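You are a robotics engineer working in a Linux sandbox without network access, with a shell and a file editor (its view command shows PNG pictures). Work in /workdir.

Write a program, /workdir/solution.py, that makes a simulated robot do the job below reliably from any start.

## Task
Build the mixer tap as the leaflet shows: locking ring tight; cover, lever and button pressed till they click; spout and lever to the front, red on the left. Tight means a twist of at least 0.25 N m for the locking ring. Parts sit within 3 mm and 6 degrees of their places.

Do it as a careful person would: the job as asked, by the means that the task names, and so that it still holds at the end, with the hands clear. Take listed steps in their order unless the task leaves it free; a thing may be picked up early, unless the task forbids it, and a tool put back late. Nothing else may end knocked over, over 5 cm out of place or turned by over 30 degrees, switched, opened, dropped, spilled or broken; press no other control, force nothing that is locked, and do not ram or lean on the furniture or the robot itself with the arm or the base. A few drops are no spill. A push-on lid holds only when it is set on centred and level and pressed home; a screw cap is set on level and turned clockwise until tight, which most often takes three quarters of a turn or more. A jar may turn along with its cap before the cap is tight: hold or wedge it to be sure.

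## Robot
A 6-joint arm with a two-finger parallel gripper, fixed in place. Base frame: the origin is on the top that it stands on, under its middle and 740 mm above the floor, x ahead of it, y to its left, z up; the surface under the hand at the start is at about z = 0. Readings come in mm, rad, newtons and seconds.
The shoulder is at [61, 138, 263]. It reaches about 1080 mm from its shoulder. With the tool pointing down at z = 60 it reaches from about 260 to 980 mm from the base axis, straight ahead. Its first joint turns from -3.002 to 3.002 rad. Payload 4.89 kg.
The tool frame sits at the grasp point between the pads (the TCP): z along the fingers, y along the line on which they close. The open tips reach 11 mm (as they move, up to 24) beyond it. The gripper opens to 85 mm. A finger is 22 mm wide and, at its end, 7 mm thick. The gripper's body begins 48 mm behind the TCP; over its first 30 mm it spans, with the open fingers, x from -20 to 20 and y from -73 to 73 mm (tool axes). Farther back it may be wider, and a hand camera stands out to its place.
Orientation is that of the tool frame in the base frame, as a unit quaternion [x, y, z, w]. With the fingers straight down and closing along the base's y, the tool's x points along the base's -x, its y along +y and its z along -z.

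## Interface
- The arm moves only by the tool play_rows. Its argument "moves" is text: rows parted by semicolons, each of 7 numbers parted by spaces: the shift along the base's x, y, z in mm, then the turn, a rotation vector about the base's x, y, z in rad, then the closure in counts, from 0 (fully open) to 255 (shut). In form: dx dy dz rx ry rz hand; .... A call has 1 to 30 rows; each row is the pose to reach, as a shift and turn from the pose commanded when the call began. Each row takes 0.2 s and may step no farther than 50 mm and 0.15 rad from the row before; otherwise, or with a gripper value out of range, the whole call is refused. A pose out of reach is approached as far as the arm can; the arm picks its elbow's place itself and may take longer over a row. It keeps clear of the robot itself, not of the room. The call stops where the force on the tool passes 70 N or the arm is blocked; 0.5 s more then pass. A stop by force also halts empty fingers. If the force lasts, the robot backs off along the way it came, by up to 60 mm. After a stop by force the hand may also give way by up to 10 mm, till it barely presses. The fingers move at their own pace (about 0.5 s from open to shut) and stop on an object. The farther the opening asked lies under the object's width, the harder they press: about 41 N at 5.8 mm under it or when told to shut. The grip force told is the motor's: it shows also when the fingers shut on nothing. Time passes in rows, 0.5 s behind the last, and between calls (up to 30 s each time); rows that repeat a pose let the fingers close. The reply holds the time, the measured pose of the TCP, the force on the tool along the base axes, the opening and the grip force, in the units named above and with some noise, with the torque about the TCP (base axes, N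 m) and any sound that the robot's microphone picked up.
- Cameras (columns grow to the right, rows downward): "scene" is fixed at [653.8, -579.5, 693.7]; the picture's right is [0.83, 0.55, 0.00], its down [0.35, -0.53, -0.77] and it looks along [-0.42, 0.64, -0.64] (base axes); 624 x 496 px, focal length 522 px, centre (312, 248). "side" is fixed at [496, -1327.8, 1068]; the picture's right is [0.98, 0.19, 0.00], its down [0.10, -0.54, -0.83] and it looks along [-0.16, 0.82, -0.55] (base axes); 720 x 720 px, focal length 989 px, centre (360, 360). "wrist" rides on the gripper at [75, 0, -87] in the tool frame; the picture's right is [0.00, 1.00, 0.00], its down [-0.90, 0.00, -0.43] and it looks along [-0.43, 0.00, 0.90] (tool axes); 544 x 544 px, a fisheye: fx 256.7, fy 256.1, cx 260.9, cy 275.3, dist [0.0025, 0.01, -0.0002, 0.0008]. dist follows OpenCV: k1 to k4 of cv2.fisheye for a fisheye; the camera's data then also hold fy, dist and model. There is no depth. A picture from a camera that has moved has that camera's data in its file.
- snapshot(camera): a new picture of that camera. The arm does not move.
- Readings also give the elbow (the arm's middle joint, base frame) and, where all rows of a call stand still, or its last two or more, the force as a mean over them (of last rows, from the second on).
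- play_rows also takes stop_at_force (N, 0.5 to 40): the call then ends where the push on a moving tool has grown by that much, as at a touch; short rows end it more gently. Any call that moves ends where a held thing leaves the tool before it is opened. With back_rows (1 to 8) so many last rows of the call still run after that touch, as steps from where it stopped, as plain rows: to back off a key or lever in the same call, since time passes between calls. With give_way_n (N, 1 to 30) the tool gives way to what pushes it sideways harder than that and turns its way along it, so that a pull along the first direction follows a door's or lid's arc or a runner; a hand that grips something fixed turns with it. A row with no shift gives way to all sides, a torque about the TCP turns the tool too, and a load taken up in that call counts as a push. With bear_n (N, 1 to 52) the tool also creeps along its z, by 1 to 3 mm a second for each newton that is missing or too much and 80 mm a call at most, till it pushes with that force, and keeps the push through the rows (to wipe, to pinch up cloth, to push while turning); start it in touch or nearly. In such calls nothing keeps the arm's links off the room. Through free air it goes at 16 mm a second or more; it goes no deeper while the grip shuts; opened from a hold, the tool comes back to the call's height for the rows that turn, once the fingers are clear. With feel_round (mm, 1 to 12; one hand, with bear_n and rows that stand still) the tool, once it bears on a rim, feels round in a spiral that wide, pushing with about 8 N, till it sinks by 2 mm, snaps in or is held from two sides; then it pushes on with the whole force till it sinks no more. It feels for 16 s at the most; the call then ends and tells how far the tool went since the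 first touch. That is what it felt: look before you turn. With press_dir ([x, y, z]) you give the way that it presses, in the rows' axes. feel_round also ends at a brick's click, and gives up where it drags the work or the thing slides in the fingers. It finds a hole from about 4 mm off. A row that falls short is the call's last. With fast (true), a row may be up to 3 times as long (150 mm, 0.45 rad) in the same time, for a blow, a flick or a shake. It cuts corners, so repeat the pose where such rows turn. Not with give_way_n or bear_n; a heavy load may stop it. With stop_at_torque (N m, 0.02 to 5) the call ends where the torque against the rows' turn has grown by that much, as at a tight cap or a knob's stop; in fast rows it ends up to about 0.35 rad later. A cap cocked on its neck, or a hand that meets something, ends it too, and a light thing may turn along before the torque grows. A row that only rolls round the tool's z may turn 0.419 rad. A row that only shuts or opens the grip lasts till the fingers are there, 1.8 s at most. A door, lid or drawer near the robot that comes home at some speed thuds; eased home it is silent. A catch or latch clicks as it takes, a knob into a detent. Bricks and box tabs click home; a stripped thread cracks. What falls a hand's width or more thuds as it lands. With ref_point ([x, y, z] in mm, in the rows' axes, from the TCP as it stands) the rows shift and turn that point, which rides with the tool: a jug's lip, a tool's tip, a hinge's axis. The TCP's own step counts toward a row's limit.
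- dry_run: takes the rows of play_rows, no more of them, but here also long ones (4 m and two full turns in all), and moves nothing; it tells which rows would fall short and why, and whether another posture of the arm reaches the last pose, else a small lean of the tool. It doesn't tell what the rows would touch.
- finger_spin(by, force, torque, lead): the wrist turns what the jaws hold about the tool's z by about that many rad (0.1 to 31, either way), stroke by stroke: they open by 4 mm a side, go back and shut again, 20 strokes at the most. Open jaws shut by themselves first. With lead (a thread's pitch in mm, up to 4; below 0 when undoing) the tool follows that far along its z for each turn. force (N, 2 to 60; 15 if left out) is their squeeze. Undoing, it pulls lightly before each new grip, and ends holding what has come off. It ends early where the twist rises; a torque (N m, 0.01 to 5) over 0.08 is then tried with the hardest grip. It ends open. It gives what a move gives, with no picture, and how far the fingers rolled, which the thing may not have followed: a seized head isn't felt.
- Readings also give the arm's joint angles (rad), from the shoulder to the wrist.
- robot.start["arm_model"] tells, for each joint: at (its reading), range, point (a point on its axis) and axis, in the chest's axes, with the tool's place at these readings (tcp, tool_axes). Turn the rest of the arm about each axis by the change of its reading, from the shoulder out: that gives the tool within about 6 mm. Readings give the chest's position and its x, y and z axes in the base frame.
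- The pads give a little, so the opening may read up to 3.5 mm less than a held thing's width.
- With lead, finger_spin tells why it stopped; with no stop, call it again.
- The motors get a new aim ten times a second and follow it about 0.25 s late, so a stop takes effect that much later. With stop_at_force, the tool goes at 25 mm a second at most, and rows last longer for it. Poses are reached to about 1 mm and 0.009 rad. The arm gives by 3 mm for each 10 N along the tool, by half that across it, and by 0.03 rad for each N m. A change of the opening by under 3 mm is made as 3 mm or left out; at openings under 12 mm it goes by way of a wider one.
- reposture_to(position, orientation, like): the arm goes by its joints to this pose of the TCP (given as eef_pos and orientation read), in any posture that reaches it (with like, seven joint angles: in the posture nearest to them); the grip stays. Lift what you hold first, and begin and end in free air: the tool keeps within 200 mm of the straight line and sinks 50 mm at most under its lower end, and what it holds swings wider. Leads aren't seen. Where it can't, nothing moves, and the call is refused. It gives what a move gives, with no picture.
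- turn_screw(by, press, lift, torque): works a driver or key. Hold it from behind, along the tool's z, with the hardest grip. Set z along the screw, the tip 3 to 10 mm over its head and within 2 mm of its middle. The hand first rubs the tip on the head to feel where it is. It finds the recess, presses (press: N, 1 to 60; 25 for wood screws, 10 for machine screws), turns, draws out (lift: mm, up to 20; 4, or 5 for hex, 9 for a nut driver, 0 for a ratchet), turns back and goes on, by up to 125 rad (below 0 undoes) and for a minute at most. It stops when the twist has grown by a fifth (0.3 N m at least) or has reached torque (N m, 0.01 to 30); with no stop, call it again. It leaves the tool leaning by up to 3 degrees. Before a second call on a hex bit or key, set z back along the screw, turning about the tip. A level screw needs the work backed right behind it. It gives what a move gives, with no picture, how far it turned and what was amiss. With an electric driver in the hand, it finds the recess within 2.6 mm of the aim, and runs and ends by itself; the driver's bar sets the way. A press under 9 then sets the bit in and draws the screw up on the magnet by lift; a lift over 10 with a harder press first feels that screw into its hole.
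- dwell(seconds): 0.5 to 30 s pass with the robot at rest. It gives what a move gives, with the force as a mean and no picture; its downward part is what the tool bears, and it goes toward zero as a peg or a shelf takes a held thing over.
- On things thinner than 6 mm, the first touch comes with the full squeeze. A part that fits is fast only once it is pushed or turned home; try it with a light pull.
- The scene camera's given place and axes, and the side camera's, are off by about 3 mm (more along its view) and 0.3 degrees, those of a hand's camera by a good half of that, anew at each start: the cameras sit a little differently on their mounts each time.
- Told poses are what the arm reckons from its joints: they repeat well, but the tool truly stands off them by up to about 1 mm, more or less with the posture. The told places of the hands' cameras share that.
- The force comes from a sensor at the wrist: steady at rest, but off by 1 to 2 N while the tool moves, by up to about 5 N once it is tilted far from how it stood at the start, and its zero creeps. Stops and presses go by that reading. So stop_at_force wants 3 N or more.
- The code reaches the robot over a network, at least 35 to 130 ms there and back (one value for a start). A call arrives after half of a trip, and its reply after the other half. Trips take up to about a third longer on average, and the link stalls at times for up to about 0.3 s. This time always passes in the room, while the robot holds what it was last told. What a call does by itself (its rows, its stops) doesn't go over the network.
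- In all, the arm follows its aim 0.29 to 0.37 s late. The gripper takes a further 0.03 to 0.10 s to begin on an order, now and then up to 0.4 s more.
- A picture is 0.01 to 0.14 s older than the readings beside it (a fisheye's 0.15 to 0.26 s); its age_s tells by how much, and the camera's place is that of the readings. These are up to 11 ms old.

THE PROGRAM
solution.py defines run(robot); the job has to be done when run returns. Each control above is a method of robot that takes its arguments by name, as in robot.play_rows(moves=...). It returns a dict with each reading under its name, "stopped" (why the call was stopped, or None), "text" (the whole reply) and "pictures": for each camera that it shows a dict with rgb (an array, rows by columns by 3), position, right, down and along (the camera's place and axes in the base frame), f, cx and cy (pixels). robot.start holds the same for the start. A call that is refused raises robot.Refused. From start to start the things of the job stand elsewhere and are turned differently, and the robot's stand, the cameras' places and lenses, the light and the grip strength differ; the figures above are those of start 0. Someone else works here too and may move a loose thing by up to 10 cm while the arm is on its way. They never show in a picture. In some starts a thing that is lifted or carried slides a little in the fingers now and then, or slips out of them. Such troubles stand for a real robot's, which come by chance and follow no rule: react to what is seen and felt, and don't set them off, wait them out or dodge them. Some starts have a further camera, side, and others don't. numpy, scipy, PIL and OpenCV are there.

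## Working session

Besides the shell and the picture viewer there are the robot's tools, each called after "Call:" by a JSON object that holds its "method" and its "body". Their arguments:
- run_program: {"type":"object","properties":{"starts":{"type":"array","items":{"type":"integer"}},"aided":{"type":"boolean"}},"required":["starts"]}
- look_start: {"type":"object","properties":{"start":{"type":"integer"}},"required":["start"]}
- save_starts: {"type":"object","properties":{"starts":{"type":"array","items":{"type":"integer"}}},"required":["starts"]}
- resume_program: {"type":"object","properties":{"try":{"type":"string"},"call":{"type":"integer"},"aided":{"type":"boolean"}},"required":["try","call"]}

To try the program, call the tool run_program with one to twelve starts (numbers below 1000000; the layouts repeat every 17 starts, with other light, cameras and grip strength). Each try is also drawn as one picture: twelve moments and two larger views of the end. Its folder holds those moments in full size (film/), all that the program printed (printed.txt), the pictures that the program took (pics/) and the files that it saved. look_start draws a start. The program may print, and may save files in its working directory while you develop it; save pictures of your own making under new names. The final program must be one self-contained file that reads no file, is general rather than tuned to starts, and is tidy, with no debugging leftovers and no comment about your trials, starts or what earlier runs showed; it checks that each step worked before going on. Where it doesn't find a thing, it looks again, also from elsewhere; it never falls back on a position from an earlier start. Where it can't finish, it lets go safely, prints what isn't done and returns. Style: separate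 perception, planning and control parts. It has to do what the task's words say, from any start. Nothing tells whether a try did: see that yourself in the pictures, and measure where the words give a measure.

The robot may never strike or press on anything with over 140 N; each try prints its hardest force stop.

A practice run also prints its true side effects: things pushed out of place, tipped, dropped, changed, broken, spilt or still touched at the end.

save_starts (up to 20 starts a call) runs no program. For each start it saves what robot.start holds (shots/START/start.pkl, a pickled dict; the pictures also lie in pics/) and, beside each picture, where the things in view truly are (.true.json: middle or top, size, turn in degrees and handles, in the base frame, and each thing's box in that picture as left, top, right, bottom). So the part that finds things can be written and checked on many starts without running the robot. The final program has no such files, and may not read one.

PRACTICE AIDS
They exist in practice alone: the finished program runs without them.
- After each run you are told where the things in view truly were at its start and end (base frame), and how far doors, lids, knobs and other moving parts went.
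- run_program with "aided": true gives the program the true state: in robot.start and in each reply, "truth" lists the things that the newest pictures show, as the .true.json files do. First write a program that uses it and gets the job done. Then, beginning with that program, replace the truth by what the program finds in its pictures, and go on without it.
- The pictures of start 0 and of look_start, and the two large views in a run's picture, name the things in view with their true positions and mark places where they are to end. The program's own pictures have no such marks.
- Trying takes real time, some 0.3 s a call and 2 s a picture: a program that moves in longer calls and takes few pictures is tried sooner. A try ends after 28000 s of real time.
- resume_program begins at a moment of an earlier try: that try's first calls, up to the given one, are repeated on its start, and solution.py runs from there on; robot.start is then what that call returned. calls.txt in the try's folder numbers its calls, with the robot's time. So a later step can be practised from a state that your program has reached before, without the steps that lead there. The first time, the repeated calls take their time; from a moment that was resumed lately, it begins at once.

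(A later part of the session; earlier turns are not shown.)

```bash
cd /workdir && ls && wc -l src/*.py && cat build.sh && cat src/g_job.py
```

```text
build.sh
dev
exp
pics
runs
shots
solution.py
src
start0
   80 src/a_head.py
  184 src/b_shapes.py
  158 src/c_see.py
  225 src/c_see2.py
  175 src/d_route.py
  159 src/e_plan.py
  145 src/f_arm.py
  523 src/g_job.py
 1649 total
#!/bin/sh
cd /workdir
cat src/[a-z]_*.py > /tmp/all.py
if [ "$1" = final ]; then grep -v '# DBG$' /tmp/all.py | python3 -c "
import sys,re
print(re.sub(r'\n{4,}','\n\n\n',sys.stdin.read()).rstrip())" > solution.py; else cp /tmp/all.py solution.py; fi
python3 -c "import ast;ast.parse(open('solution.py').read())" && python3 -m pyflakes solution.py 2>/dev/null; wc -l solution.py


# ------------------------------------------------------------------ control: the job

LOOKOUT_HEIGHT = 350.0
PEG_TOP = 40.0
BOARD_PLACES = [(50, -290, 0), (50, 290, 0)]
OTHER_PLACES = [(60, 0, 0), (170, -150, 0), (170, 150, 0), (40, -430, 0), (40, 430, 0)]
CLOSE_LOOKS = [((0, -1, 1, -2, 2), (75, 115)), ((0.8, -0.8, 0), (5, 145)), ((-1.5, 1.5, 0), (145, 5))]
HOME = 2.5          # a part that stops within this height of its place is home
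TIGHT = 0.45        # N m
THREAD_LEAD = 1.5


class Job:
    def __init__(self, robot):
        self.arm = Arm(robot)
        self.mount = np.eye(4)  # the correction of the hand camera's place
        self.body = None        # the tap body's pose
        self.fixtures = STAND
        self.loose = {}         # by name, the latest sighting of each part that lies about
        self.built = []
        self.load = None        # the held part's sighting, in the tool's frame
        self.source = None      # its sighting where it was picked up
        self.lost_at = []       # where to look first for a part that has got away

    # ---- getting about

    def obstacles(self, without=None):
        things = [(seen.shape, seen.pose) for name, seen in self.loose.items() if name != without]
        if self.body is not None:
            things += [(BODY, self.body)] + [(step.shape, self.seat_of(step)) for step in self.built]
        return np.vstack([self.fixtures] + [columns(*thing) for thing in things])

    def airspace(self):
        """The obstacles for a journey: a loose part may have been moved to anywhere."""
        tallest = max([PEG_TOP] + [BOARD_TOP + step.shape.height for step in STEPS if step not in self.built])
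        return np.vstack([self.obstacles(), everywhere(tallest)])

    def seat_of(self, step):
        return self.body @ pose_of(UP * step.seat)

    def hand_and_load(self):
        points = hand_points(self.arm.width)
        return np.vstack([points, apply(self.load.pose, load_points(self.load.shape))]) if self.load else points

    def way_to(self, goal):
        return route(self.arm.pose, goal, self.hand_and_load(), self.airspace())

    def go(self, goal):
        """Travels to the goal; where there is little room, the last way down is felt."""
        arm, way = self.arm, self.way_to(goal)
        tight = way[-2][2, 3] > goal[2, 3] + 1 and clearance(swept(goal, self.hand_and_load()), self.obstacles()) < 6
        arrived = arm.follow(way[:-1] if tight else way, 25.0 if self.load else 36.0)
        if not arrived or tight and not arm.lower(goal[2, 3], 5, 4.0):
            raise Setback("the arm was stopped on its way")

    def back_out(self, step=8.0):
        """Straight up till the hand and its load are clear of everything."""
        return self.arm.rise(safe_height(self.arm.pose, self.hand_and_load(), self.airspace()), step)

    def view(self):
        return View(self.arm.picture(), self.mount)

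    def view_from(self, poses):
        """A picture from the first of these poses that is in reach, if any is."""
        obstacles = np.vstack([self.obstacles(), everywhere(PEG_TOP)])
        for pose in poses:
            pose = at_height(pose, max(pose[2, 3], safe_height(pose, hand_points(85), obstacles)))
            if abs(split_tool(pose)[0]) < ROLL_LIMIT and self.arm.reaches(self.way_to(pose)):
                self.go(pose)
                return self.view()
        return None

    # ---- finding the tap body

    def lookouts(self):
        """Pictures of the whole worktop, from more and more places."""
        self.arm.rise(LOOKOUT_HEIGHT, 36.0)
        yield self.view()
        yield View(self.arm.picture("scene"))
        for bearing in (0.0, 0.7, -0.7, 1.3):
            place = np.append(FIRST_AXIS, LOOKOUT_HEIGHT) + 520 * unit(bearing)
            view = self.view_from([tool_pose(place, neutral_yaw(place))])
            if view:
                yield view

    def find_body(self):
        for view in self.lookouts():
            guess = candidates(view, BODY, pose_of((450, 100, 0)), 650)[0]
            if match(view, BODY, guess[None])[0] > 0.25 and self.measure_body(guess[:3, 3]):
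                self.fixtures = np.vstack([STAND, leaflet_columns(self.body)])
                return
            self.arm.rise(LOOKOUT_HEIGHT, 36.0)
        raise Setback("the tap body is not to be seen")

    def measure_body(self, place):
        """Looks at the body from several sides, which also tells how the hand camera sits."""
        self.body = None
        above = self.view_from(viewpoints(place, 300, setbacks=(40, 90)))
        seen = above and sighting([above], BODY, candidates(above, BODY, pose_of(place), 110)[0], STANDING)
        if not seen or seen.score < SEEN:
            return False
        self.body = seen.pose
        views = [self.view_from(viewpoints(seen.pose[:3, 3], height, [angle], [0]))
                 for angle, height in ((0.8, 220), (1.6, 150), (0, 150), (-1.6, 150))]
        views = [view for view in views if view]
        if len(views) < 3:
            return False
        pose, mount = fit(views, BODY.edges, seen.pose, STANDING, mount_slack=MOUNT,
                          reaches=(7, 5, 3, 2, 1.5, 1.5), lowest_row=FINGER_ROW)
        log('body', pose[:3, 3].round(1), '%.1f' % (heading(pose) / DEG), mount[:3, 3].round(1), [round(float(match(view, BODY, pose[None])[0]), 2) for view in views])  # DBG
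        if min(match(view, BODY, pose[None])[0] for view in views) < SEEN:
            return False
        self.body, self.mount = pose, mount
        return True

    def track_body(self, view):
        """Takes the body's place from its plate in this picture; tells how far it has moved."""
        seen = sighting([view], PLATE, self.body, STANDING)
        if seen.score < 0.55:
            guess = candidates(view, PLATE, self.body, 115, np.arange(-24, 25, 4) * DEG)[0]
            seen = max(seen, sighting([view], PLATE, guess, STANDING), key=lambda one: one.score)
        log('   plate %.2f' % seen.score, delta(self.body, self.body, seen.pose, PLATE))  # DBG
        if seen.score < 0.3:
            raise Setback("the tap's plate is not to be seen")
        moved = np.linalg.norm((seen.pose - self.body)[:2, 3])
        self.body = seen.pose
        return moved

    # ---- finding the parts

    def survey(self):
        """Notes the parts that stand on the two boards."""
        found = []
        for place in apply(self.body, BOARD_PLACES):
            view = self.view_from(viewpoints(place, 250))
            for step in STEPS if view else []:
                if step in self.built: continue  # DBG
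                found += sightings(view, step.shape, place, 200, step.shape.rests[:1])
            record('survey', view, shape='slip ring', place=place)  # DBG
        self.loose = tell_apart(found)
        log('survey', {s: (o.middle.round().astype(int).tolist(), round(o.score, 2)) for s, o in self.loose.items()})  # DBG

    def leads(self, shape):
        """Sightings that may be the part: the last one, then those from one place after another."""
        tried = [self.loose[shape.name]] if shape.name in self.loose else []
        yield from tried
        self.loose.pop(shape.name, None)
        places = [one.middle for one in tried] + [*self.lost_at, *apply(self.body, BOARD_PLACES + OTHER_PLACES)]
        self.lost_at = []
        for height, place in product((250, 190), places):
            view = self.view_from(viewpoints(place, height))
            found = sorted(any_way(view, shape, place, 200) if view else [], key=lambda one: -one.score)
            if view: record('survey', view, shape=shape.name, place=place)  # DBG
            log('   search', shape.name, np.round(place), [(o.middle.round().astype(int).tolist(), round(tilt_of(o.pose) / DEG), round(o.score, 2)) for o in found[:3]])  # DBG
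            if TRUTH and height < 200: raise GiveUp('lost')  # DBG
            taken = [Sighting(COVER, self.body, 1.0), *self.loose.values()]
            found = [one for one in found if not any(one.overlaps(other) for other in taken)]
            for _ in range(2):
                found = [one for one in found if not any(one.repeats(other) for other in tried)]
                tried += found[:1]
                yield from found[:1]

    def examine(self, shape, lead):
        """Looks closely at a lead; if the part is there, notes it and gives the pictures that show it."""
        views = []
        target = apply(lead.pose, (30, 0, shape.height)) if shape.bar_tip else lead.middle
        for turns, setbacks in CLOSE_LOOKS:
            view = self.view_from(viewpoints(target, target[2] + (90 if shape.bar_tip else 70), turns, setbacks))
            views += [view] if view else []
            if view: record('spot', view, shape=shape.name, pose=lead.pose)  # DBG
            if view and len(views) > 1:
                seen = pinned_down(views, shape, lead)
                log('   spot', shape.name, '%.2f' % seen.score, seen.middle.round(1), 'tilt %.1f' % (tilt_of(seen.pose) / DEG), [round(float(match(v, seen.shape, seen.pose[None])[0]), 2) for v in views], delta(np.eye(4), lead.pose, seen.pose, shape))  # DBG
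                if seen.score > (SEEN if len(views) > 2 else SURE):
                    self.loose[shape.name] = seen
                    return [view for view in views if match(view, seen.shape, seen.pose[None])[0] > SEEN]
        return []

    def inspect(self, shape):
        """Finds a loose part, wherever it has got to; gives close pictures of it."""
        self.arm.asked = 85
        for lead in self.leads(shape):
            views = self.examine(shape, lead)
            if views:
                return views
        raise GiveUp(f"the {shape.name} is nowhere to be seen")

    def find_lug(self, views):
        """Looks round the cartridge till its lug shows; the new pictures are added to the views."""
        seen = self.loose[CARTRIDGE.name]
        for angle in (0.0, 2.1, -2.1, 1.0, -1.0, 2.7):
            view = self.view_from(viewpoints(seen.middle, seen.middle[2] + 45, [angle], [0, 30]))
            if view:
                views.append(view)
                seen = sighting(views, CARTRIDGE, seen.pose)
                pose = with_lug_in_front(views, seen.pose)
                if pose is not None:
                    self.loose[CARTRIDGE.name] = replace(seen, pose=pose)
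                    return
        raise Setback("the cartridge's lug is not to be seen")

    # ---- taking a part

    def choose_grip(self, step, failed):
        pose = self.loose[step.shape.name].pose
        for grip in grasps(step, pose, self.body, self.obstacles(without=step.shape.name)):
            tool = pose @ grip
            if any(alike(tool, other) for other in failed):
                continue
            at_tap = over_tap(step, np.linalg.inv(grip), self.body, step.release)
            if self.arm.reaches(self.way_to(tool), route(tool, at_tap, hand_points(step.width), self.airspace())):
                log('   grip yaw %.0f lean %.0f room %.1f' % (heading(grip) / DEG, np.arccos(min(1, -grip[2, 2])) / DEG, clearance(apply(tool, hand_points(step.opening)), self.obstacles(step.shape.name))))  # DBG
                return grip
        failed.clear()
        raise Setback(f"the {step.shape.name} is out of reach")

    def approach(self, step, failed):
        """Brings the hand over the standing part and makes sure that it is still there; gives the grip."""
        shape, before = step.shape, None
        for _ in range(6):
            views = self.inspect(shape)
            if self.loose[shape.name].fallen:
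                self.stand_up(step, failed)
                continue
            if shape is CARTRIDGE:
                self.find_lug(views)
            seen, grip = self.loose[shape.name], self.choose_grip(step, failed)
            self.go(shifted(seen.pose @ grip, UP * (shape.height - step.tips + 42)))
            views.append(self.view())
            now = sighting(views, shape, seen.pose)
            log('   above %.2f last %.2f' % (now.score, match(views[-1], shape, now.pose[None])[0]), now.middle.round(1), 'tilt %.1f' % (tilt_of(now.pose) / DEG), delta(np.eye(4), seen.pose, now.pose, shape))  # DBG
            record('above', views[-1], shape=shape.name, pose=now.pose)  # DBG
            glare = before is not None and before.distance(seen) < 2
            if match(views[-1], shape, now.pose[None])[0] > SEEN or glare:
                self.loose[shape.name] = settled(views, now)
                log('   settled %.2f' % self.loose[shape.name].score, delta(np.eye(4), now.pose, self.loose[shape.name].pose, shape))  # DBG
                return grip
            before = seen
        raise Setback(f"the {shape.name} does not stay standing")

    def close_on(self, shape, tool, width, tolerance, failed):
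        """Shuts the fingers on a loose part and takes it as the load."""
        arm = self.arm
        held = np.linalg.inv(arm.measured) @ self.loose[shape.name].pose
        held[1, 3] += (np.linalg.inv(tool) @ arm.measured)[1, 3]
        arm.set_opening(max(width - 10, 0))
        if abs(arm.width - width) > tolerance:
            failed.append(tool)
            raise Setback(f"the fingers did not close on the {shape.name}")
        self.source = self.loose.pop(shape.name)
        self.load = replace(self.source, pose=held)

    def take(self, step, failed):
        """Picks the part up; grasps that went wrong are noted in failed and not tried again."""
        arm, shape = self.arm, step.shape
        grip = self.approach(step, failed)
        tool = self.loose[shape.name].pose @ grip
        arm.asked = step.opening
        arm.follow([shifted(tool, UP * (shape.height - step.tips + 12))], 15.0)
        if not arm.lower(tool[2, 3] - min(1.5, step.tips - 1.5), 4, 3.0) or arm.push > 3:
            failed.append(tool)
            raise Setback(f"the fingers met something beside the {shape.name}")
        arm.send([tool] * 2)
        self.close_on(shape, tool, step.width, 3, failed)
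        held = self.load.pose
        if not (arm.follow([levelled(shape, arm.pose @ held) @ np.linalg.inv(held)], 4.0) and self.back_out()):
            raise Setback(f"the {shape.name} was not lifted")

    def choose_righting(self, step, failed):
        name, points = step.shape.name, hand_points(step.waist[2])
        plans = rightings(step, self.loose[name].pose, self.obstacles(without=name))
        plans.sort(key=lambda plan: sum(alike(plan[0], other) for other in failed))
        for tool, put in plans[:100]:
            if self.arm.reaches(self.way_to(tool), route(tool, put, points, self.airspace())):
                return tool, put
        raise Setback(f"the fallen {name} is out of reach")

    def stand_up(self, step, failed):
        """Turns a fallen part towards upright and sets it down again."""
        arm, shape, width = self.arm, step.shape, step.waist[2]
        tool, put = self.choose_righting(step, failed)
        log('   stand up: pick lean %.0f put lean %.0f' % (180 - tilt_of(tool) / DEG, 180 - tilt_of(put) / DEG), 'tilt %.0f -> %.0f' % (tilt_of(self.loose[shape.name].pose) / DEG, tilt_of(put @ np.linalg.inv(tool) @ self.loose[shape.name].pose) / DEG), (np.linalg.inv(tool) @ self.loose[shape.name].pose @ (step.waist[0], 0, step.waist[1], 1)).round(1))  # DBG
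        arm.asked = width + SPARE_OPENING
        self.go(shifted(tool, UP * (shape.radius + 35)))
        if not arm.lower(tool[2, 3] - 1, 4, 3.0) and arm.z > tool[2, 3] + 3:
            failed.append(tool)
            raise Setback(f"the fingers met something beside the {shape.name}")
        arm.send([at_height(tool, max(tool[2, 3], arm.z + 2))] * 2)
        self.close_on(shape, tool, width, 6, failed)
        self.go(shifted(put, UP * 25))
        arm.lower(put[2, 3] - 10, 3, 2.0)
        arm.set_opening(width + SPARE_OPENING)
        arm.follow([arm.pose @ pose_of(-UP * (shape.radius + 30))], 5.0)
        self.lost_at, self.load = [self.load.shape.middle(put @ self.load.pose)], None
        self.back_out()

    def check_load(self, step):
        if abs(self.arm.width - step.width) > 4:
            raise Setback(f"the {step.shape.name} has slipped out")

    def let_go(self):
        """Puts a held part back where it came from, and lifts the open hand clear."""
        arm = self.arm
        if self.load and arm.holds():
            tool = self.source.pose @ np.linalg.inv(self.load.pose)
            self.back_out()
            arm.follow(self.way_to(shifted(tool, UP * PEG_TOP)), 25.0)
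            if not arm.lower(tool[2, 3] - 8, 5, 2.5) and arm.z > tool[2, 3] + 12:
                arm.bear(9, feel_round=5)
            self.loose[self.load.shape.name] = self.source
        elif self.load:
            self.lost_at = [(self.source.pose[:3, 3] + arm.pose[:3, 3]) / 2, arm.pose[:3, 3], self.source.pose[:3, 3]]
        self.load = None
        arm.set_opening(min(arm.width + 12, 85))
        self.back_out(15.0)

    # ---- putting it on the tap

    def line_up(self, step, slid_across):
        """Brings the held part over the tap, by pictures of both; gives the tool's pose at the release."""
        stack = max([BODY.height] + [done.seat + done.shape.height for done in self.built])
        for _ in range(4):
            self.go(over_tap(step, self.load.pose, self.body, stack + 18))
            self.check_load(step)
            view, held = self.view(), self.load.pose
            moved = self.track_body(view)
            slide = np.cross(held[:3, 2], (0, 1, 0)) if slid_across else -held[:3, 2]
            self.load = in_hand(view, step.shape, self.arm.measured, held, step.pads, slide)
            if self.load.score < 0.3:
                self.load.pose = held
                raise Setback(f"the {step.shape.name} has turned in the fingers")
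            if moved < 10 and np.linalg.norm(turn_between(held, self.load.pose)) < 12 * DEG:
                break
        return over_tap(step, self.load.pose, self.body, step.release)

    def feed(self, step, goal):
        """Lowers the held part towards the goal, feeling for the way in; tells how far short it stays."""
        arm, clicks = self.arm, self.arm.clicks
        arm.follow([shifted(goal, UP * (step.entry - step.release + 22))], 12.0)
        arm.follow([shifted(goal, UP * (step.entry - step.release + 6))], 8.0)
        log('   aim off', (arm.measured - goal)[:2, 3].round(2), 'goal z %.1f' % goal[2, 3])  # DBG
        free = arm.lower(goal[2, 3] - (0 if step.shape is SLIP_RING else 6), 6, 2.5)
        log('   lowered gap %.1f' % (arm.z - goal[2, 3]))  # DBG
        for reach, near_enough in ((3, max(HOME, step.release - step.seat)), (5, step.engaged)):
            self.check_load(step)
            if not free and arm.clicks == clicks and arm.z > goal[2, 3] + near_enough:
                arm.bear(12, feel_round=reach)
                log('   felt gap %.1f' % (arm.z - goal[2, 3]))  # DBG
        self.check_load(step)
        return 0.0 if arm.clicks > clicks else arm.z - goal[2, 3]

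    def put_on(self, step):
        """Sets the held part on the tap and lets go of it there."""
        slid_across = False
        for _ in range(3):
            gap = self.feed(step, self.line_up(step, slid_across))
            if gap < step.engaged:
                self.arm.set_opening(step.opening)
                self.load = None
                return
            # Where the part stands on the rim, its height is known, so the next picture tells the rest.
            miss = gap - (step.entry - step.release)
            slid_across = abs(miss) < 8
            if slid_across:
                self.load.pose = self.load.pose @ pose_of(-UP * miss)
            self.back_out()
        raise Setback(f"the {step.shape.name} does not go on")

    # ---- making it fast

    def touch_top(self, step):
        """Sets the fingertips on the part's top; tells how far above its place that is."""
        arm = self.arm
        height = step.seat + step.shape.height + tip_reach(step.spread)
        over = tool_pose((*self.body[:2, 3], height + 14), heading(arm.pose))
        arm.rise(over[2, 3])
        arm.asked = step.spread
        arm.settle(over)
        arm.set_opening(step.spread)
        arm.lower(height - 6, 5, 2.0)
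        log('   top gap %.1f' % (arm.z - height))  # DBG
        return arm.z - height

    def is_fast(self, step):
        """Tries the part with a light pull."""
        arm, grip = self.arm, self.seat_of(step) @ grip_on(step, 0, 0)
        self.back_out()
        arm.set_opening(step.opening)
        self.go(grip)
        arm.set_opening(step.width - 10)
        fast = not arm.send(in_steps(grip, [shifted(grip, UP * 5)], 0.5), stop_at_force=5)
        arm.adopt_measured()
        arm.set_opening(step.opening)
        log('   fast', fast)  # DBG
        return fast

    def press(self, step, clicks):
        """Presses the part home with the fingertips; one that clicks must do so after this count."""
        arm = self.arm
        if step.clicks and arm.clicks > clicks:
            return
        gap = self.touch_top(step)
        if step.clicks:
            for force in (32, 45):
                if arm.clicks == clicks and gap < 2 * HOME:
                    arm.bear(force, rows=12)
            log('   pressed, clicks', arm.clicks - clicks)  # DBG
            home = arm.clicks > clicks or gap < HOME and self.is_fast(step)
        else:
            if gap > HOME:
                arm.bear(12)
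                gap = self.touch_top(step)
            home = gap < HOME
        if not home:
            self.loose[step.shape.name] = Sighting(step.shape, shifted(self.seat_of(step), UP * gap), 1.0)
            raise Setback(f"the {step.shape.name} is not home")

    def tighten(self, step):
        """Starts the locking ring on its thread and screws it down till it is tight."""
        arm = self.arm
        for _ in range(3):
            grip = self.body @ pose_of(UP * step.release) @ grip_on(step, 0, 0)
            arm.set_opening(step.opening)
            arm.settle(grip)
            arm.set_opening(step.width - 10)
            arm.bear(6, spin=1.5, stop_at_torque=0.4)
            arm.set_opening(step.opening)
            arm.settle(grip)
            rolled, tight = 0.0, False
            while not tight and rolled < 40:
                angle, tight = arm.spin(25, TIGHT, THREAD_LEAD)
                rolled += max(angle, 5)
            arm.set_opening(step.opening)
            log('   rolled %.1f' % rolled, tight)  # DBG
            if self.touch_top(step) < HOME and tight:
                return
            self.look_at_tap(step)
            if tight:
                arm.set_opening(step.opening)
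                arm.settle(grip)
                arm.spin(-rolled - 3, 2 * TIGHT, -THREAD_LEAD)
        raise GiveUp("the locking ring does not get tight")

    def look_at_tap(self, step, yaw=0.0):
        self.back_out(15.0)
        self.arm.asked = 85
        self.go(self.body @ tool_pose((0, 0, step.seat + step.shape.height + 60), yaw))
        view = self.view()
        self.track_body(view)
        record('seated', view, shape=step.shape.name, body=self.body)  # DBG
        s = sighting([view], step.shape, self.seat_of(step), np.array([.5, .5, 2, .01, .01, .1]))  # DBG
        log('   seated', step.shape.name, '%.2f' % s.score, delta(self.body, self.seat_of(step), s.pose, step.shape))  # DBG
        return view

    def spout_swing(self):
        """How far the spout is swung from the front, seen from a side where the lever doesn't hide it."""
        found = []
        for yaw in (np.pi / 2, -np.pi / 2):
            if abs(split_tool(self.body @ tool_pose((0, 0, 0), yaw))[0]) < ROLL_LIMIT:
                view = self.look_at_tap(self.built[-1], yaw)
                found.append(spout_on(view, self.seat_of(SPOUT_STEP)))
                log('   spout %.2f swing %.1f' % (found[-1].score, wrap(heading(found[-1].pose) - heading(self.body)) / DEG))  # DBG
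        seen = max(found, key=lambda one: one.score)
        return wrap(heading(seen.pose) - heading(self.body)) if seen.score > SEEN else None

    def straighten_spout(self):
        """Swings the spout to the front if it points elsewhere; tells whether it is there."""
        arm = self.arm
        for _ in range(3):
            swing = self.spout_swing()
            if swing is None or abs(swing) < 3 * DEG:
                return swing is not None
            way = [self.seat_of(SPOUT_STEP) @ upright((0, 0, 0), angle) @ SPOUT_END for angle in np.linspace(swing, 0, 12)]
            arm.asked = 50
            self.go(way[0] @ pose_of(-UP * 110))
            if arm.follow(way[:1], 8.0):
                arm.set_opening(28)
                arm.follow(way, 3.0)
            arm.set_opening(50)
            arm.follow([arm.pose @ pose_of(-UP * 110)], 15.0)
        return False

    # ---- a whole step

    def carry_out(self, step):
        failed = []
        for _ in range(8):
            try:
                log('STEP', step.shape.name)  # DBG
                self.take(step, failed)
                clicks = self.arm.clicks
                self.put_on(step)
                if step.shape is LOCKING_RING:
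                    self.tighten(step)
                elif step.shape is not SLIP_RING:  # the spout's height tells whether that is home
                    self.press(step, clicks)
                self.built.append(step)
                self.back_out(15.0)
                return
            except Setback as setback:
                print(f"Trying again: {setback}.")
                log(f"Trying again: {setback}.")  # DBG
                self.let_go()
        raise GiveUp(f"the {step.shape.name} could not be fitted")


def run(robot):
    job = Job(robot)
    try:
        job.find_body()
        job.survey()
        for step in STEPS:
            job.carry_out(step)
        print("The tap is built." if job.straighten_spout() else "Not done: the spout may not point to the front.")
    except (Setback, GiveUp, robot.Refused) as trouble:
        job.let_go()
        missing = [step.shape.name for step in STEPS if step not in job.built]
        print(f"Stopped: {trouble}. Not done: {', '.join(missing) or 'the check that the spout points to the front'}.")
    finally:  # DBG
        import pickle; pickle.dump(RECORD, open('log.pkl', 'wb')); open('log.txt', 'w').write('\n'.join(LOG) + '\n')  # DBG
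    job.arm.rise(min(280, ceiling(job.arm.pose[:3, 3])))
```

```bash
cd /workdir && cat src/a_head.py src/b_shapes.py
```

```text
"""Builds the mixer tap: slip ring, spout, cartridge, locking ring, cover, lever, button.

The file has four parts: the shapes of the things, perception (pictures to poses),
planning (poses to routes and grasps) and control (the arm, and the job's steps).
Lengths are in mm, angles in rad. A pose is a 4 x 4 matrix in the base frame.
"""
from dataclasses import dataclass, field, replace
from itertools import product

import cv2
import numpy as np
from scipy.ndimage import maximum_filter
from scipy.spatial.transform import Rotation

UP = np.array([0.0, 0.0, 1.0])
DEG = np.pi / 180


def wrap(angle):
    return (angle + np.pi) % (2 * np.pi) - np.pi


def turn(vector):
    return Rotation.from_rotvec(vector).as_matrix()


def turn_between(start, end):
    """Rotation vector, in base axes, that takes one pose's axes to another's."""
    return Rotation.from_matrix(end[:3, :3] @ start[:3, :3].T).as_rotvec()


def pose_of(place=(0, 0, 0), axes=np.eye(3)):
    pose = np.eye(4)
    pose[:3, :3], pose[:3, 3] = axes, place
    return pose


def upright(place, yaw=0.0):
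    return pose_of(place, turn(UP * yaw))


def shifted(pose, shift):
    return pose_of(pose[:3, 3] + shift, pose[:3, :3])


def at_height(pose, z):
    return shifted(pose, UP * (z - pose[2, 3]))


def nudge(change, pivot=(0, 0, 0)):
    """A small motion, three shifts and three turns about the pivot, as a pose."""
    axes = turn(change[3:6])
    return pose_of(change[:3] + pivot - axes @ pivot, axes)


def apply(pose, points):
    return np.asarray(points, float) @ pose[:3, :3].T + pose[:3, 3]


def heading(pose):
    return np.arctan2(pose[1, 0], pose[0, 0])


def tilt_of(pose):
    return np.arccos(np.clip(pose[2, 2], -1, 1))


def unit(angle):
    return np.array([np.cos(angle), np.sin(angle), 0.0])


def tool_pose(place, yaw, lean=0.0):
    """Fingers down, tool x towards yaw, then leant about the line on which they close."""
    return pose_of(place, turn(UP * yaw) @ np.diag([1.0, -1.0, -1.0]) @ turn([0, lean, 0]))


def tip_reach(opening):
    """How far the fingertips stand beyond the TCP at this opening."""
    return 24.3 - 57 * (1 - np.sqrt(1 - (opening / 114 - 0.098) ** 2))



# ------------------------------------------------------------------ the shapes of the things
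# A thing's own frame has its origin on its axis, at its underside; x points to its front.
# A feature is a row of ten numbers: place, tangent, the side from which it shows (or zeros),
# and how far it lies beside that place as seen from the camera (for a cylinder's outline).

NEAR, FAR = 1, -1
BOARD_TOP, PLATE_TOP = 8.0, 20.0
GROUNDS = (BOARD_TOP, 0.0, PLATE_TOP)


def arc(radius, z, count=24, side=0, start=0.0, end=2 * np.pi, face=0):
    """Features on a circle; side keeps them to its half NEAR the camera or FAR from it, face to one end."""
    angle = start + (end - start) * (np.arange(count) + 0.5) / count
    out = np.stack([np.cos(angle), np.sin(angle), 0 * angle], axis=1)
    return np.column_stack([radius * out + z * UP, np.cross(UP, out), side * out + face * UP, 0 * angle])


def line(start, end, count=12, side=(0, 0, 0), beside=0.0):
    start, along = np.array(start, float), np.subtract(end, start)
    points = start + (np.arange(count)[:, None] + 0.5) / count * along
    return np.hstack([points, np.tile([*along / np.linalg.norm(along), *side, beside], (count, 1))])


def outline(corners, count):
    return np.vstack([line(a, b, count) for a, b in zip(corners, corners[1:] + corners[:1])])


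def square(half, z, count):
    return outline([(half, half, z), (-half, half, z), (-half, -half, z), (half, -half, z)], count)


def bar_top(root, tip):
    """Top edges of a bar along x; root and tip are (x, half width, z)."""
    mirror = np.array([1, -1, 1])
    return np.vstack([line(root, tip, 20), line(root * mirror, tip * mirror, 20), line(tip, tip * mirror, 4)])


def bar_sides(half_width, *lines):
    """Lines, each from one (x, z) to another, on both side faces of a bar."""
    return np.vstack([line((x0, side * half_width, z0), (x1, side * half_width, z1), 16, (0, side, 0))
                      for (x0, z0), (x1, z1) in lines for side in (-1, 1)])


def drum(radius, bottom, top, count=8):
    """A cylinder seen from the side."""
    return np.vstack([arc(radius, z, 24, NEAR) for z in (bottom, top)]
                     + [line(UP * bottom, UP * top, count, beside=side * radius) for side in (-1, 1)])


def crest(radius, *heights):
    """The upper side of a cylinder that lies: lower down, metal mirrors the ground and is lost against it."""
    return np.vstack([arc(radius, z, 16, NEAR, np.pi - 0.8, np.pi + 0.8) for z in heights])


def resting(z, pitch=0.0, roll=0.0):
    """A way to lie: the origin's height over the ground, and the turns to the front and side in degrees."""
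    return pose_of(UP * z, turn([0, pitch * DEG, 0]) @ turn([roll * DEG, 0, 0]))


@dataclass(eq=False)
class Shape:
    """A thing and how it looks: its rims and colours, and the marks that show its heading."""
    name: str
    profile: list               # corners (radius, z) of the round part
    rims: np.ndarray
    colours: list
    marks: np.ndarray = None
    mark_colours: list = ()
    rests: list = (resting(0),)
    bar_tip: tuple = None       # x, half width, z
    focus: tuple = None         # the middle of what shows, if that isn't the top
    in_hand: "Shape" = None     # how it looks in the hand, if the fingers hide its top
    fallen: list = field(default_factory=list)  # how it looks on its side or upside down

    @property
    def radius(self):
        return max(radius for radius, _ in self.profile)

    @property
    def height(self):
        return self.profile[-1][1]

    @property
    def keyed(self):
        return self.marks is not None

    @property
    def edges(self):
        return np.vstack([self.rims, self.marks]) if self.keyed else self.rims

    def middle(self, pose):
        return pose[..., :3, 3] + pose[..., :3, :3] @ (self.focus or UP * self.height)

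    def other_look(self, focus, rests, rims, colours, marks=None):
        return replace(self, focus=focus, rests=rests, rims=np.vstack(rims), colours=colours,
                       marks=marks, mark_colours=(), fallen=[])


PLATE_CORNERS = [(100, 75, PLATE_TOP), (-55, 75, PLATE_TOP), (-55, -75, PLATE_TOP), (100, -75, PLATE_TOP)]
PLATE = Shape(
    "base plate", [(0, PLATE_TOP)],
    rims=outline(PLATE_CORNERS, 30),
    colours=[("dark", outline([np.multiply(corner, (0.92, 0.92, 1)) for corner in PLATE_CORNERS], 5))])
BODY = Shape(
    "tap body", [(20.4, 105)],
    rims=arc(20.4, 105, 24, start=0.3, end=2 * np.pi - 0.3),
    colours=[("brass", arc(15, 100, 12))],
    marks=PLATE.rims,
    mark_colours=PLATE.colours)
SLIP_RING = Shape(
    "slip ring", [(26.2, 0), (26.2, 8)],
    rims=np.vstack([arc(26.2, 8, 32, FAR), arc(25.8, 0, 32, NEAR), arc(21.8, 8, 32, NEAR), arc(22.2, 0, 32, FAR)]),
    colours=[("white", arc(24, 8))],
    rests=[resting(7), resting(0)])
SPOUT = Shape(
    "spout", [(26, 0), (26, 52)],
    rims=np.vstack([arc(26, 52, 32), arc(22.8, 52, 32)]),
    colours=[],
    marks=bar_top((32, 11.8, 38.7), (126.8, 11.7, 55)),
    mark_colours=[("grey", line((35, 0, 39), (120, 0, 54)))],
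    rests=[resting(1.3, 3), resting(10, 23)],
    bar_tip=(127, 12, 55))
CARTRIDGE = Shape(
    "cartridge", [(17.5, 0), (17.5, 42.4), (6, 72)],
    rims=np.vstack([arc(17.55, 42.4, 32), arc(11.85, 51, side=FAR), arc(11.7, 42.4, side=NEAR)]),
    colours=[("blue", arc(9.5, 51, 12)), ("white", np.vstack([arc(16, 42.4, 12), arc(2, 72, 4)]))],
    marks=square(4.42, 72, 5))
LUG = np.vstack([line((19, -2, z), (19, 2, z), 3) for z in (24, 27, 30)])
LOCKING_RING = Shape(
    "locking ring", [(24.5, 0), (24.5, 25)],
    rims=np.vstack([arc(23.95, 25, 40), arc(12.15, 25, 32)]),
    colours=[("brass", arc(18, 25))])
COVER = Shape(
    "cover", [(28.5, 0), (28.5, 30)],
    rims=np.vstack([arc(27.5, 28.2, 32), arc(12.6, 30, 32)]),
    colours=[("grey", np.vstack([arc(16, 30, 12), arc(22, 29.5, 12)]))])
LEVER = Shape(
    "lever", [(20, 0), (20, 28)],
    rims=np.vstack([arc(18.35, 26.2, 32, start=0.5, end=2 * np.pi - 0.5), arc(5.3, 28, 12)]),
    colours=[("grey", arc(12, 28, 12))],
    marks=bar_top((24, 7.8, 28), (97.8, 7.7, 42.3)),
    mark_colours=[("grey", line((28, 0, 28.5), (92, 0, 41)))],
    rests=[resting(0), resting(8, 24)],
    bar_tip=(98, 8, 43))
BUTTON = Shape(
    "button", [(4.3, 0), (9, 6.3), (9, 15)],
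    rims=np.vstack([arc(7.35, 15, 32), arc(9.05, 14.65, side=FAR)]),
    colours=[("painted", arc(4.5, 15, 12))],
    marks=line((-6.5, 0, 15), (6.5, 0, 15)),
    mark_colours=[("red", arc(4.5, 15, 6, start=-2.7, end=-0.4)), ("blue", arc(4.5, 15, 6, start=0.4, end=2.7))])

CARTRIDGE.in_hand = CARTRIDGE.other_look(
    (0, 0, 36), [],
    [arc(radius, z, 48, NEAR) for radius, z in ((16.75, 0), (17.4, 10.5), (17.55, 42.4), (11.7, 42.4))],
    [("blue", np.vstack([arc(17, 5, 24, NEAR), arc(11.7, 46, 24, NEAR)])), ("grey", arc(17.5, 36, 24, NEAR))])
SPOUT.fallen = [SPOUT.other_look(
    (50, 0, 33), [resting(26, 6.3, 90), resting(26, 6.3, -90)],
    [bar_sides(12, ((25, 37.5), (127, 55)), ((25, 16), (127, 45)))],
    [("grey", bar_sides(12, ((30, 28), (122, 49))))], drum(26, 0, 52, 4))]
CARTRIDGE.fallen = [CARTRIDGE.other_look(
    (0, 0, 32), [resting(17.5, 90)],
    [drum(17.5, 10.5, 42.4), drum(17, 0, 10.5, 3), drum(11.7, 42.4, 51, 3)],
    CARTRIDGE.in_hand.colours)]
LOCKING_RING.fallen = [
    LOCKING_RING.other_look((0, 0, 12), [resting(24.5, 90)], [crest(24.5, 0, 25), drum(24.5, 0, 25)[::2]],
                            [("brass", crest(24.5, 5, 20))]),
    LOCKING_RING.other_look((0, 0, 0), [resting(25, 180)], [arc(24.2, 0, 40), arc(21.5, 0, 32)], [("brass", arc(23, 0))])]
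COVER.fallen = [
    COVER.other_look((0, 0, 15), [resting(28.5, 90)], [crest(28.5, 0, 27.5), drum(28.5, 0, 27.5)[::3]],
                     [("grey", crest(28.5, 5, 22))]),
    COVER.other_look((0, 0, 0), [resting(30, 180)], [arc(28.5, 0, 40), arc(26, 0, 32)], [("grey", arc(27.3, 0))])]
LEVER.fallen = [LEVER.other_look(
    (40, 0, 24), [resting(20, 6.9, 90), resting(20, 6.9, -90)],
    [bar_sides(8, ((20, 27.6), (99, 43.2)), ((20, 17.1), (99, 38.2)))],
    [("grey", bar_sides(8, ((24, 23.3), (95, 39.5))))], drum(20, 0, 27, 4))]
BUTTON.fallen = [
    BUTTON.other_look(
        (0, 0, 9), [resting(3.5, 53), resting(6.7, 73), resting(9, 90)],
        [drum(9, 6.3, 14.7, 5), drum(4.3, 0, 3, 3)[:24], arc(7.35, 15, face=1)],
        [("white", arc(9, 11, 24, NEAR)), ("painted", arc(4.5, 15, 12, face=1))]),
    BUTTON.other_look((0, 0, 7), [resting(15, 180)], [arc(9, 7, 32), arc(4.3, 0, 12)],
                      [("white", np.vstack([arc(7, 7, 12), arc(2.5, 0, 6)]))])]
```

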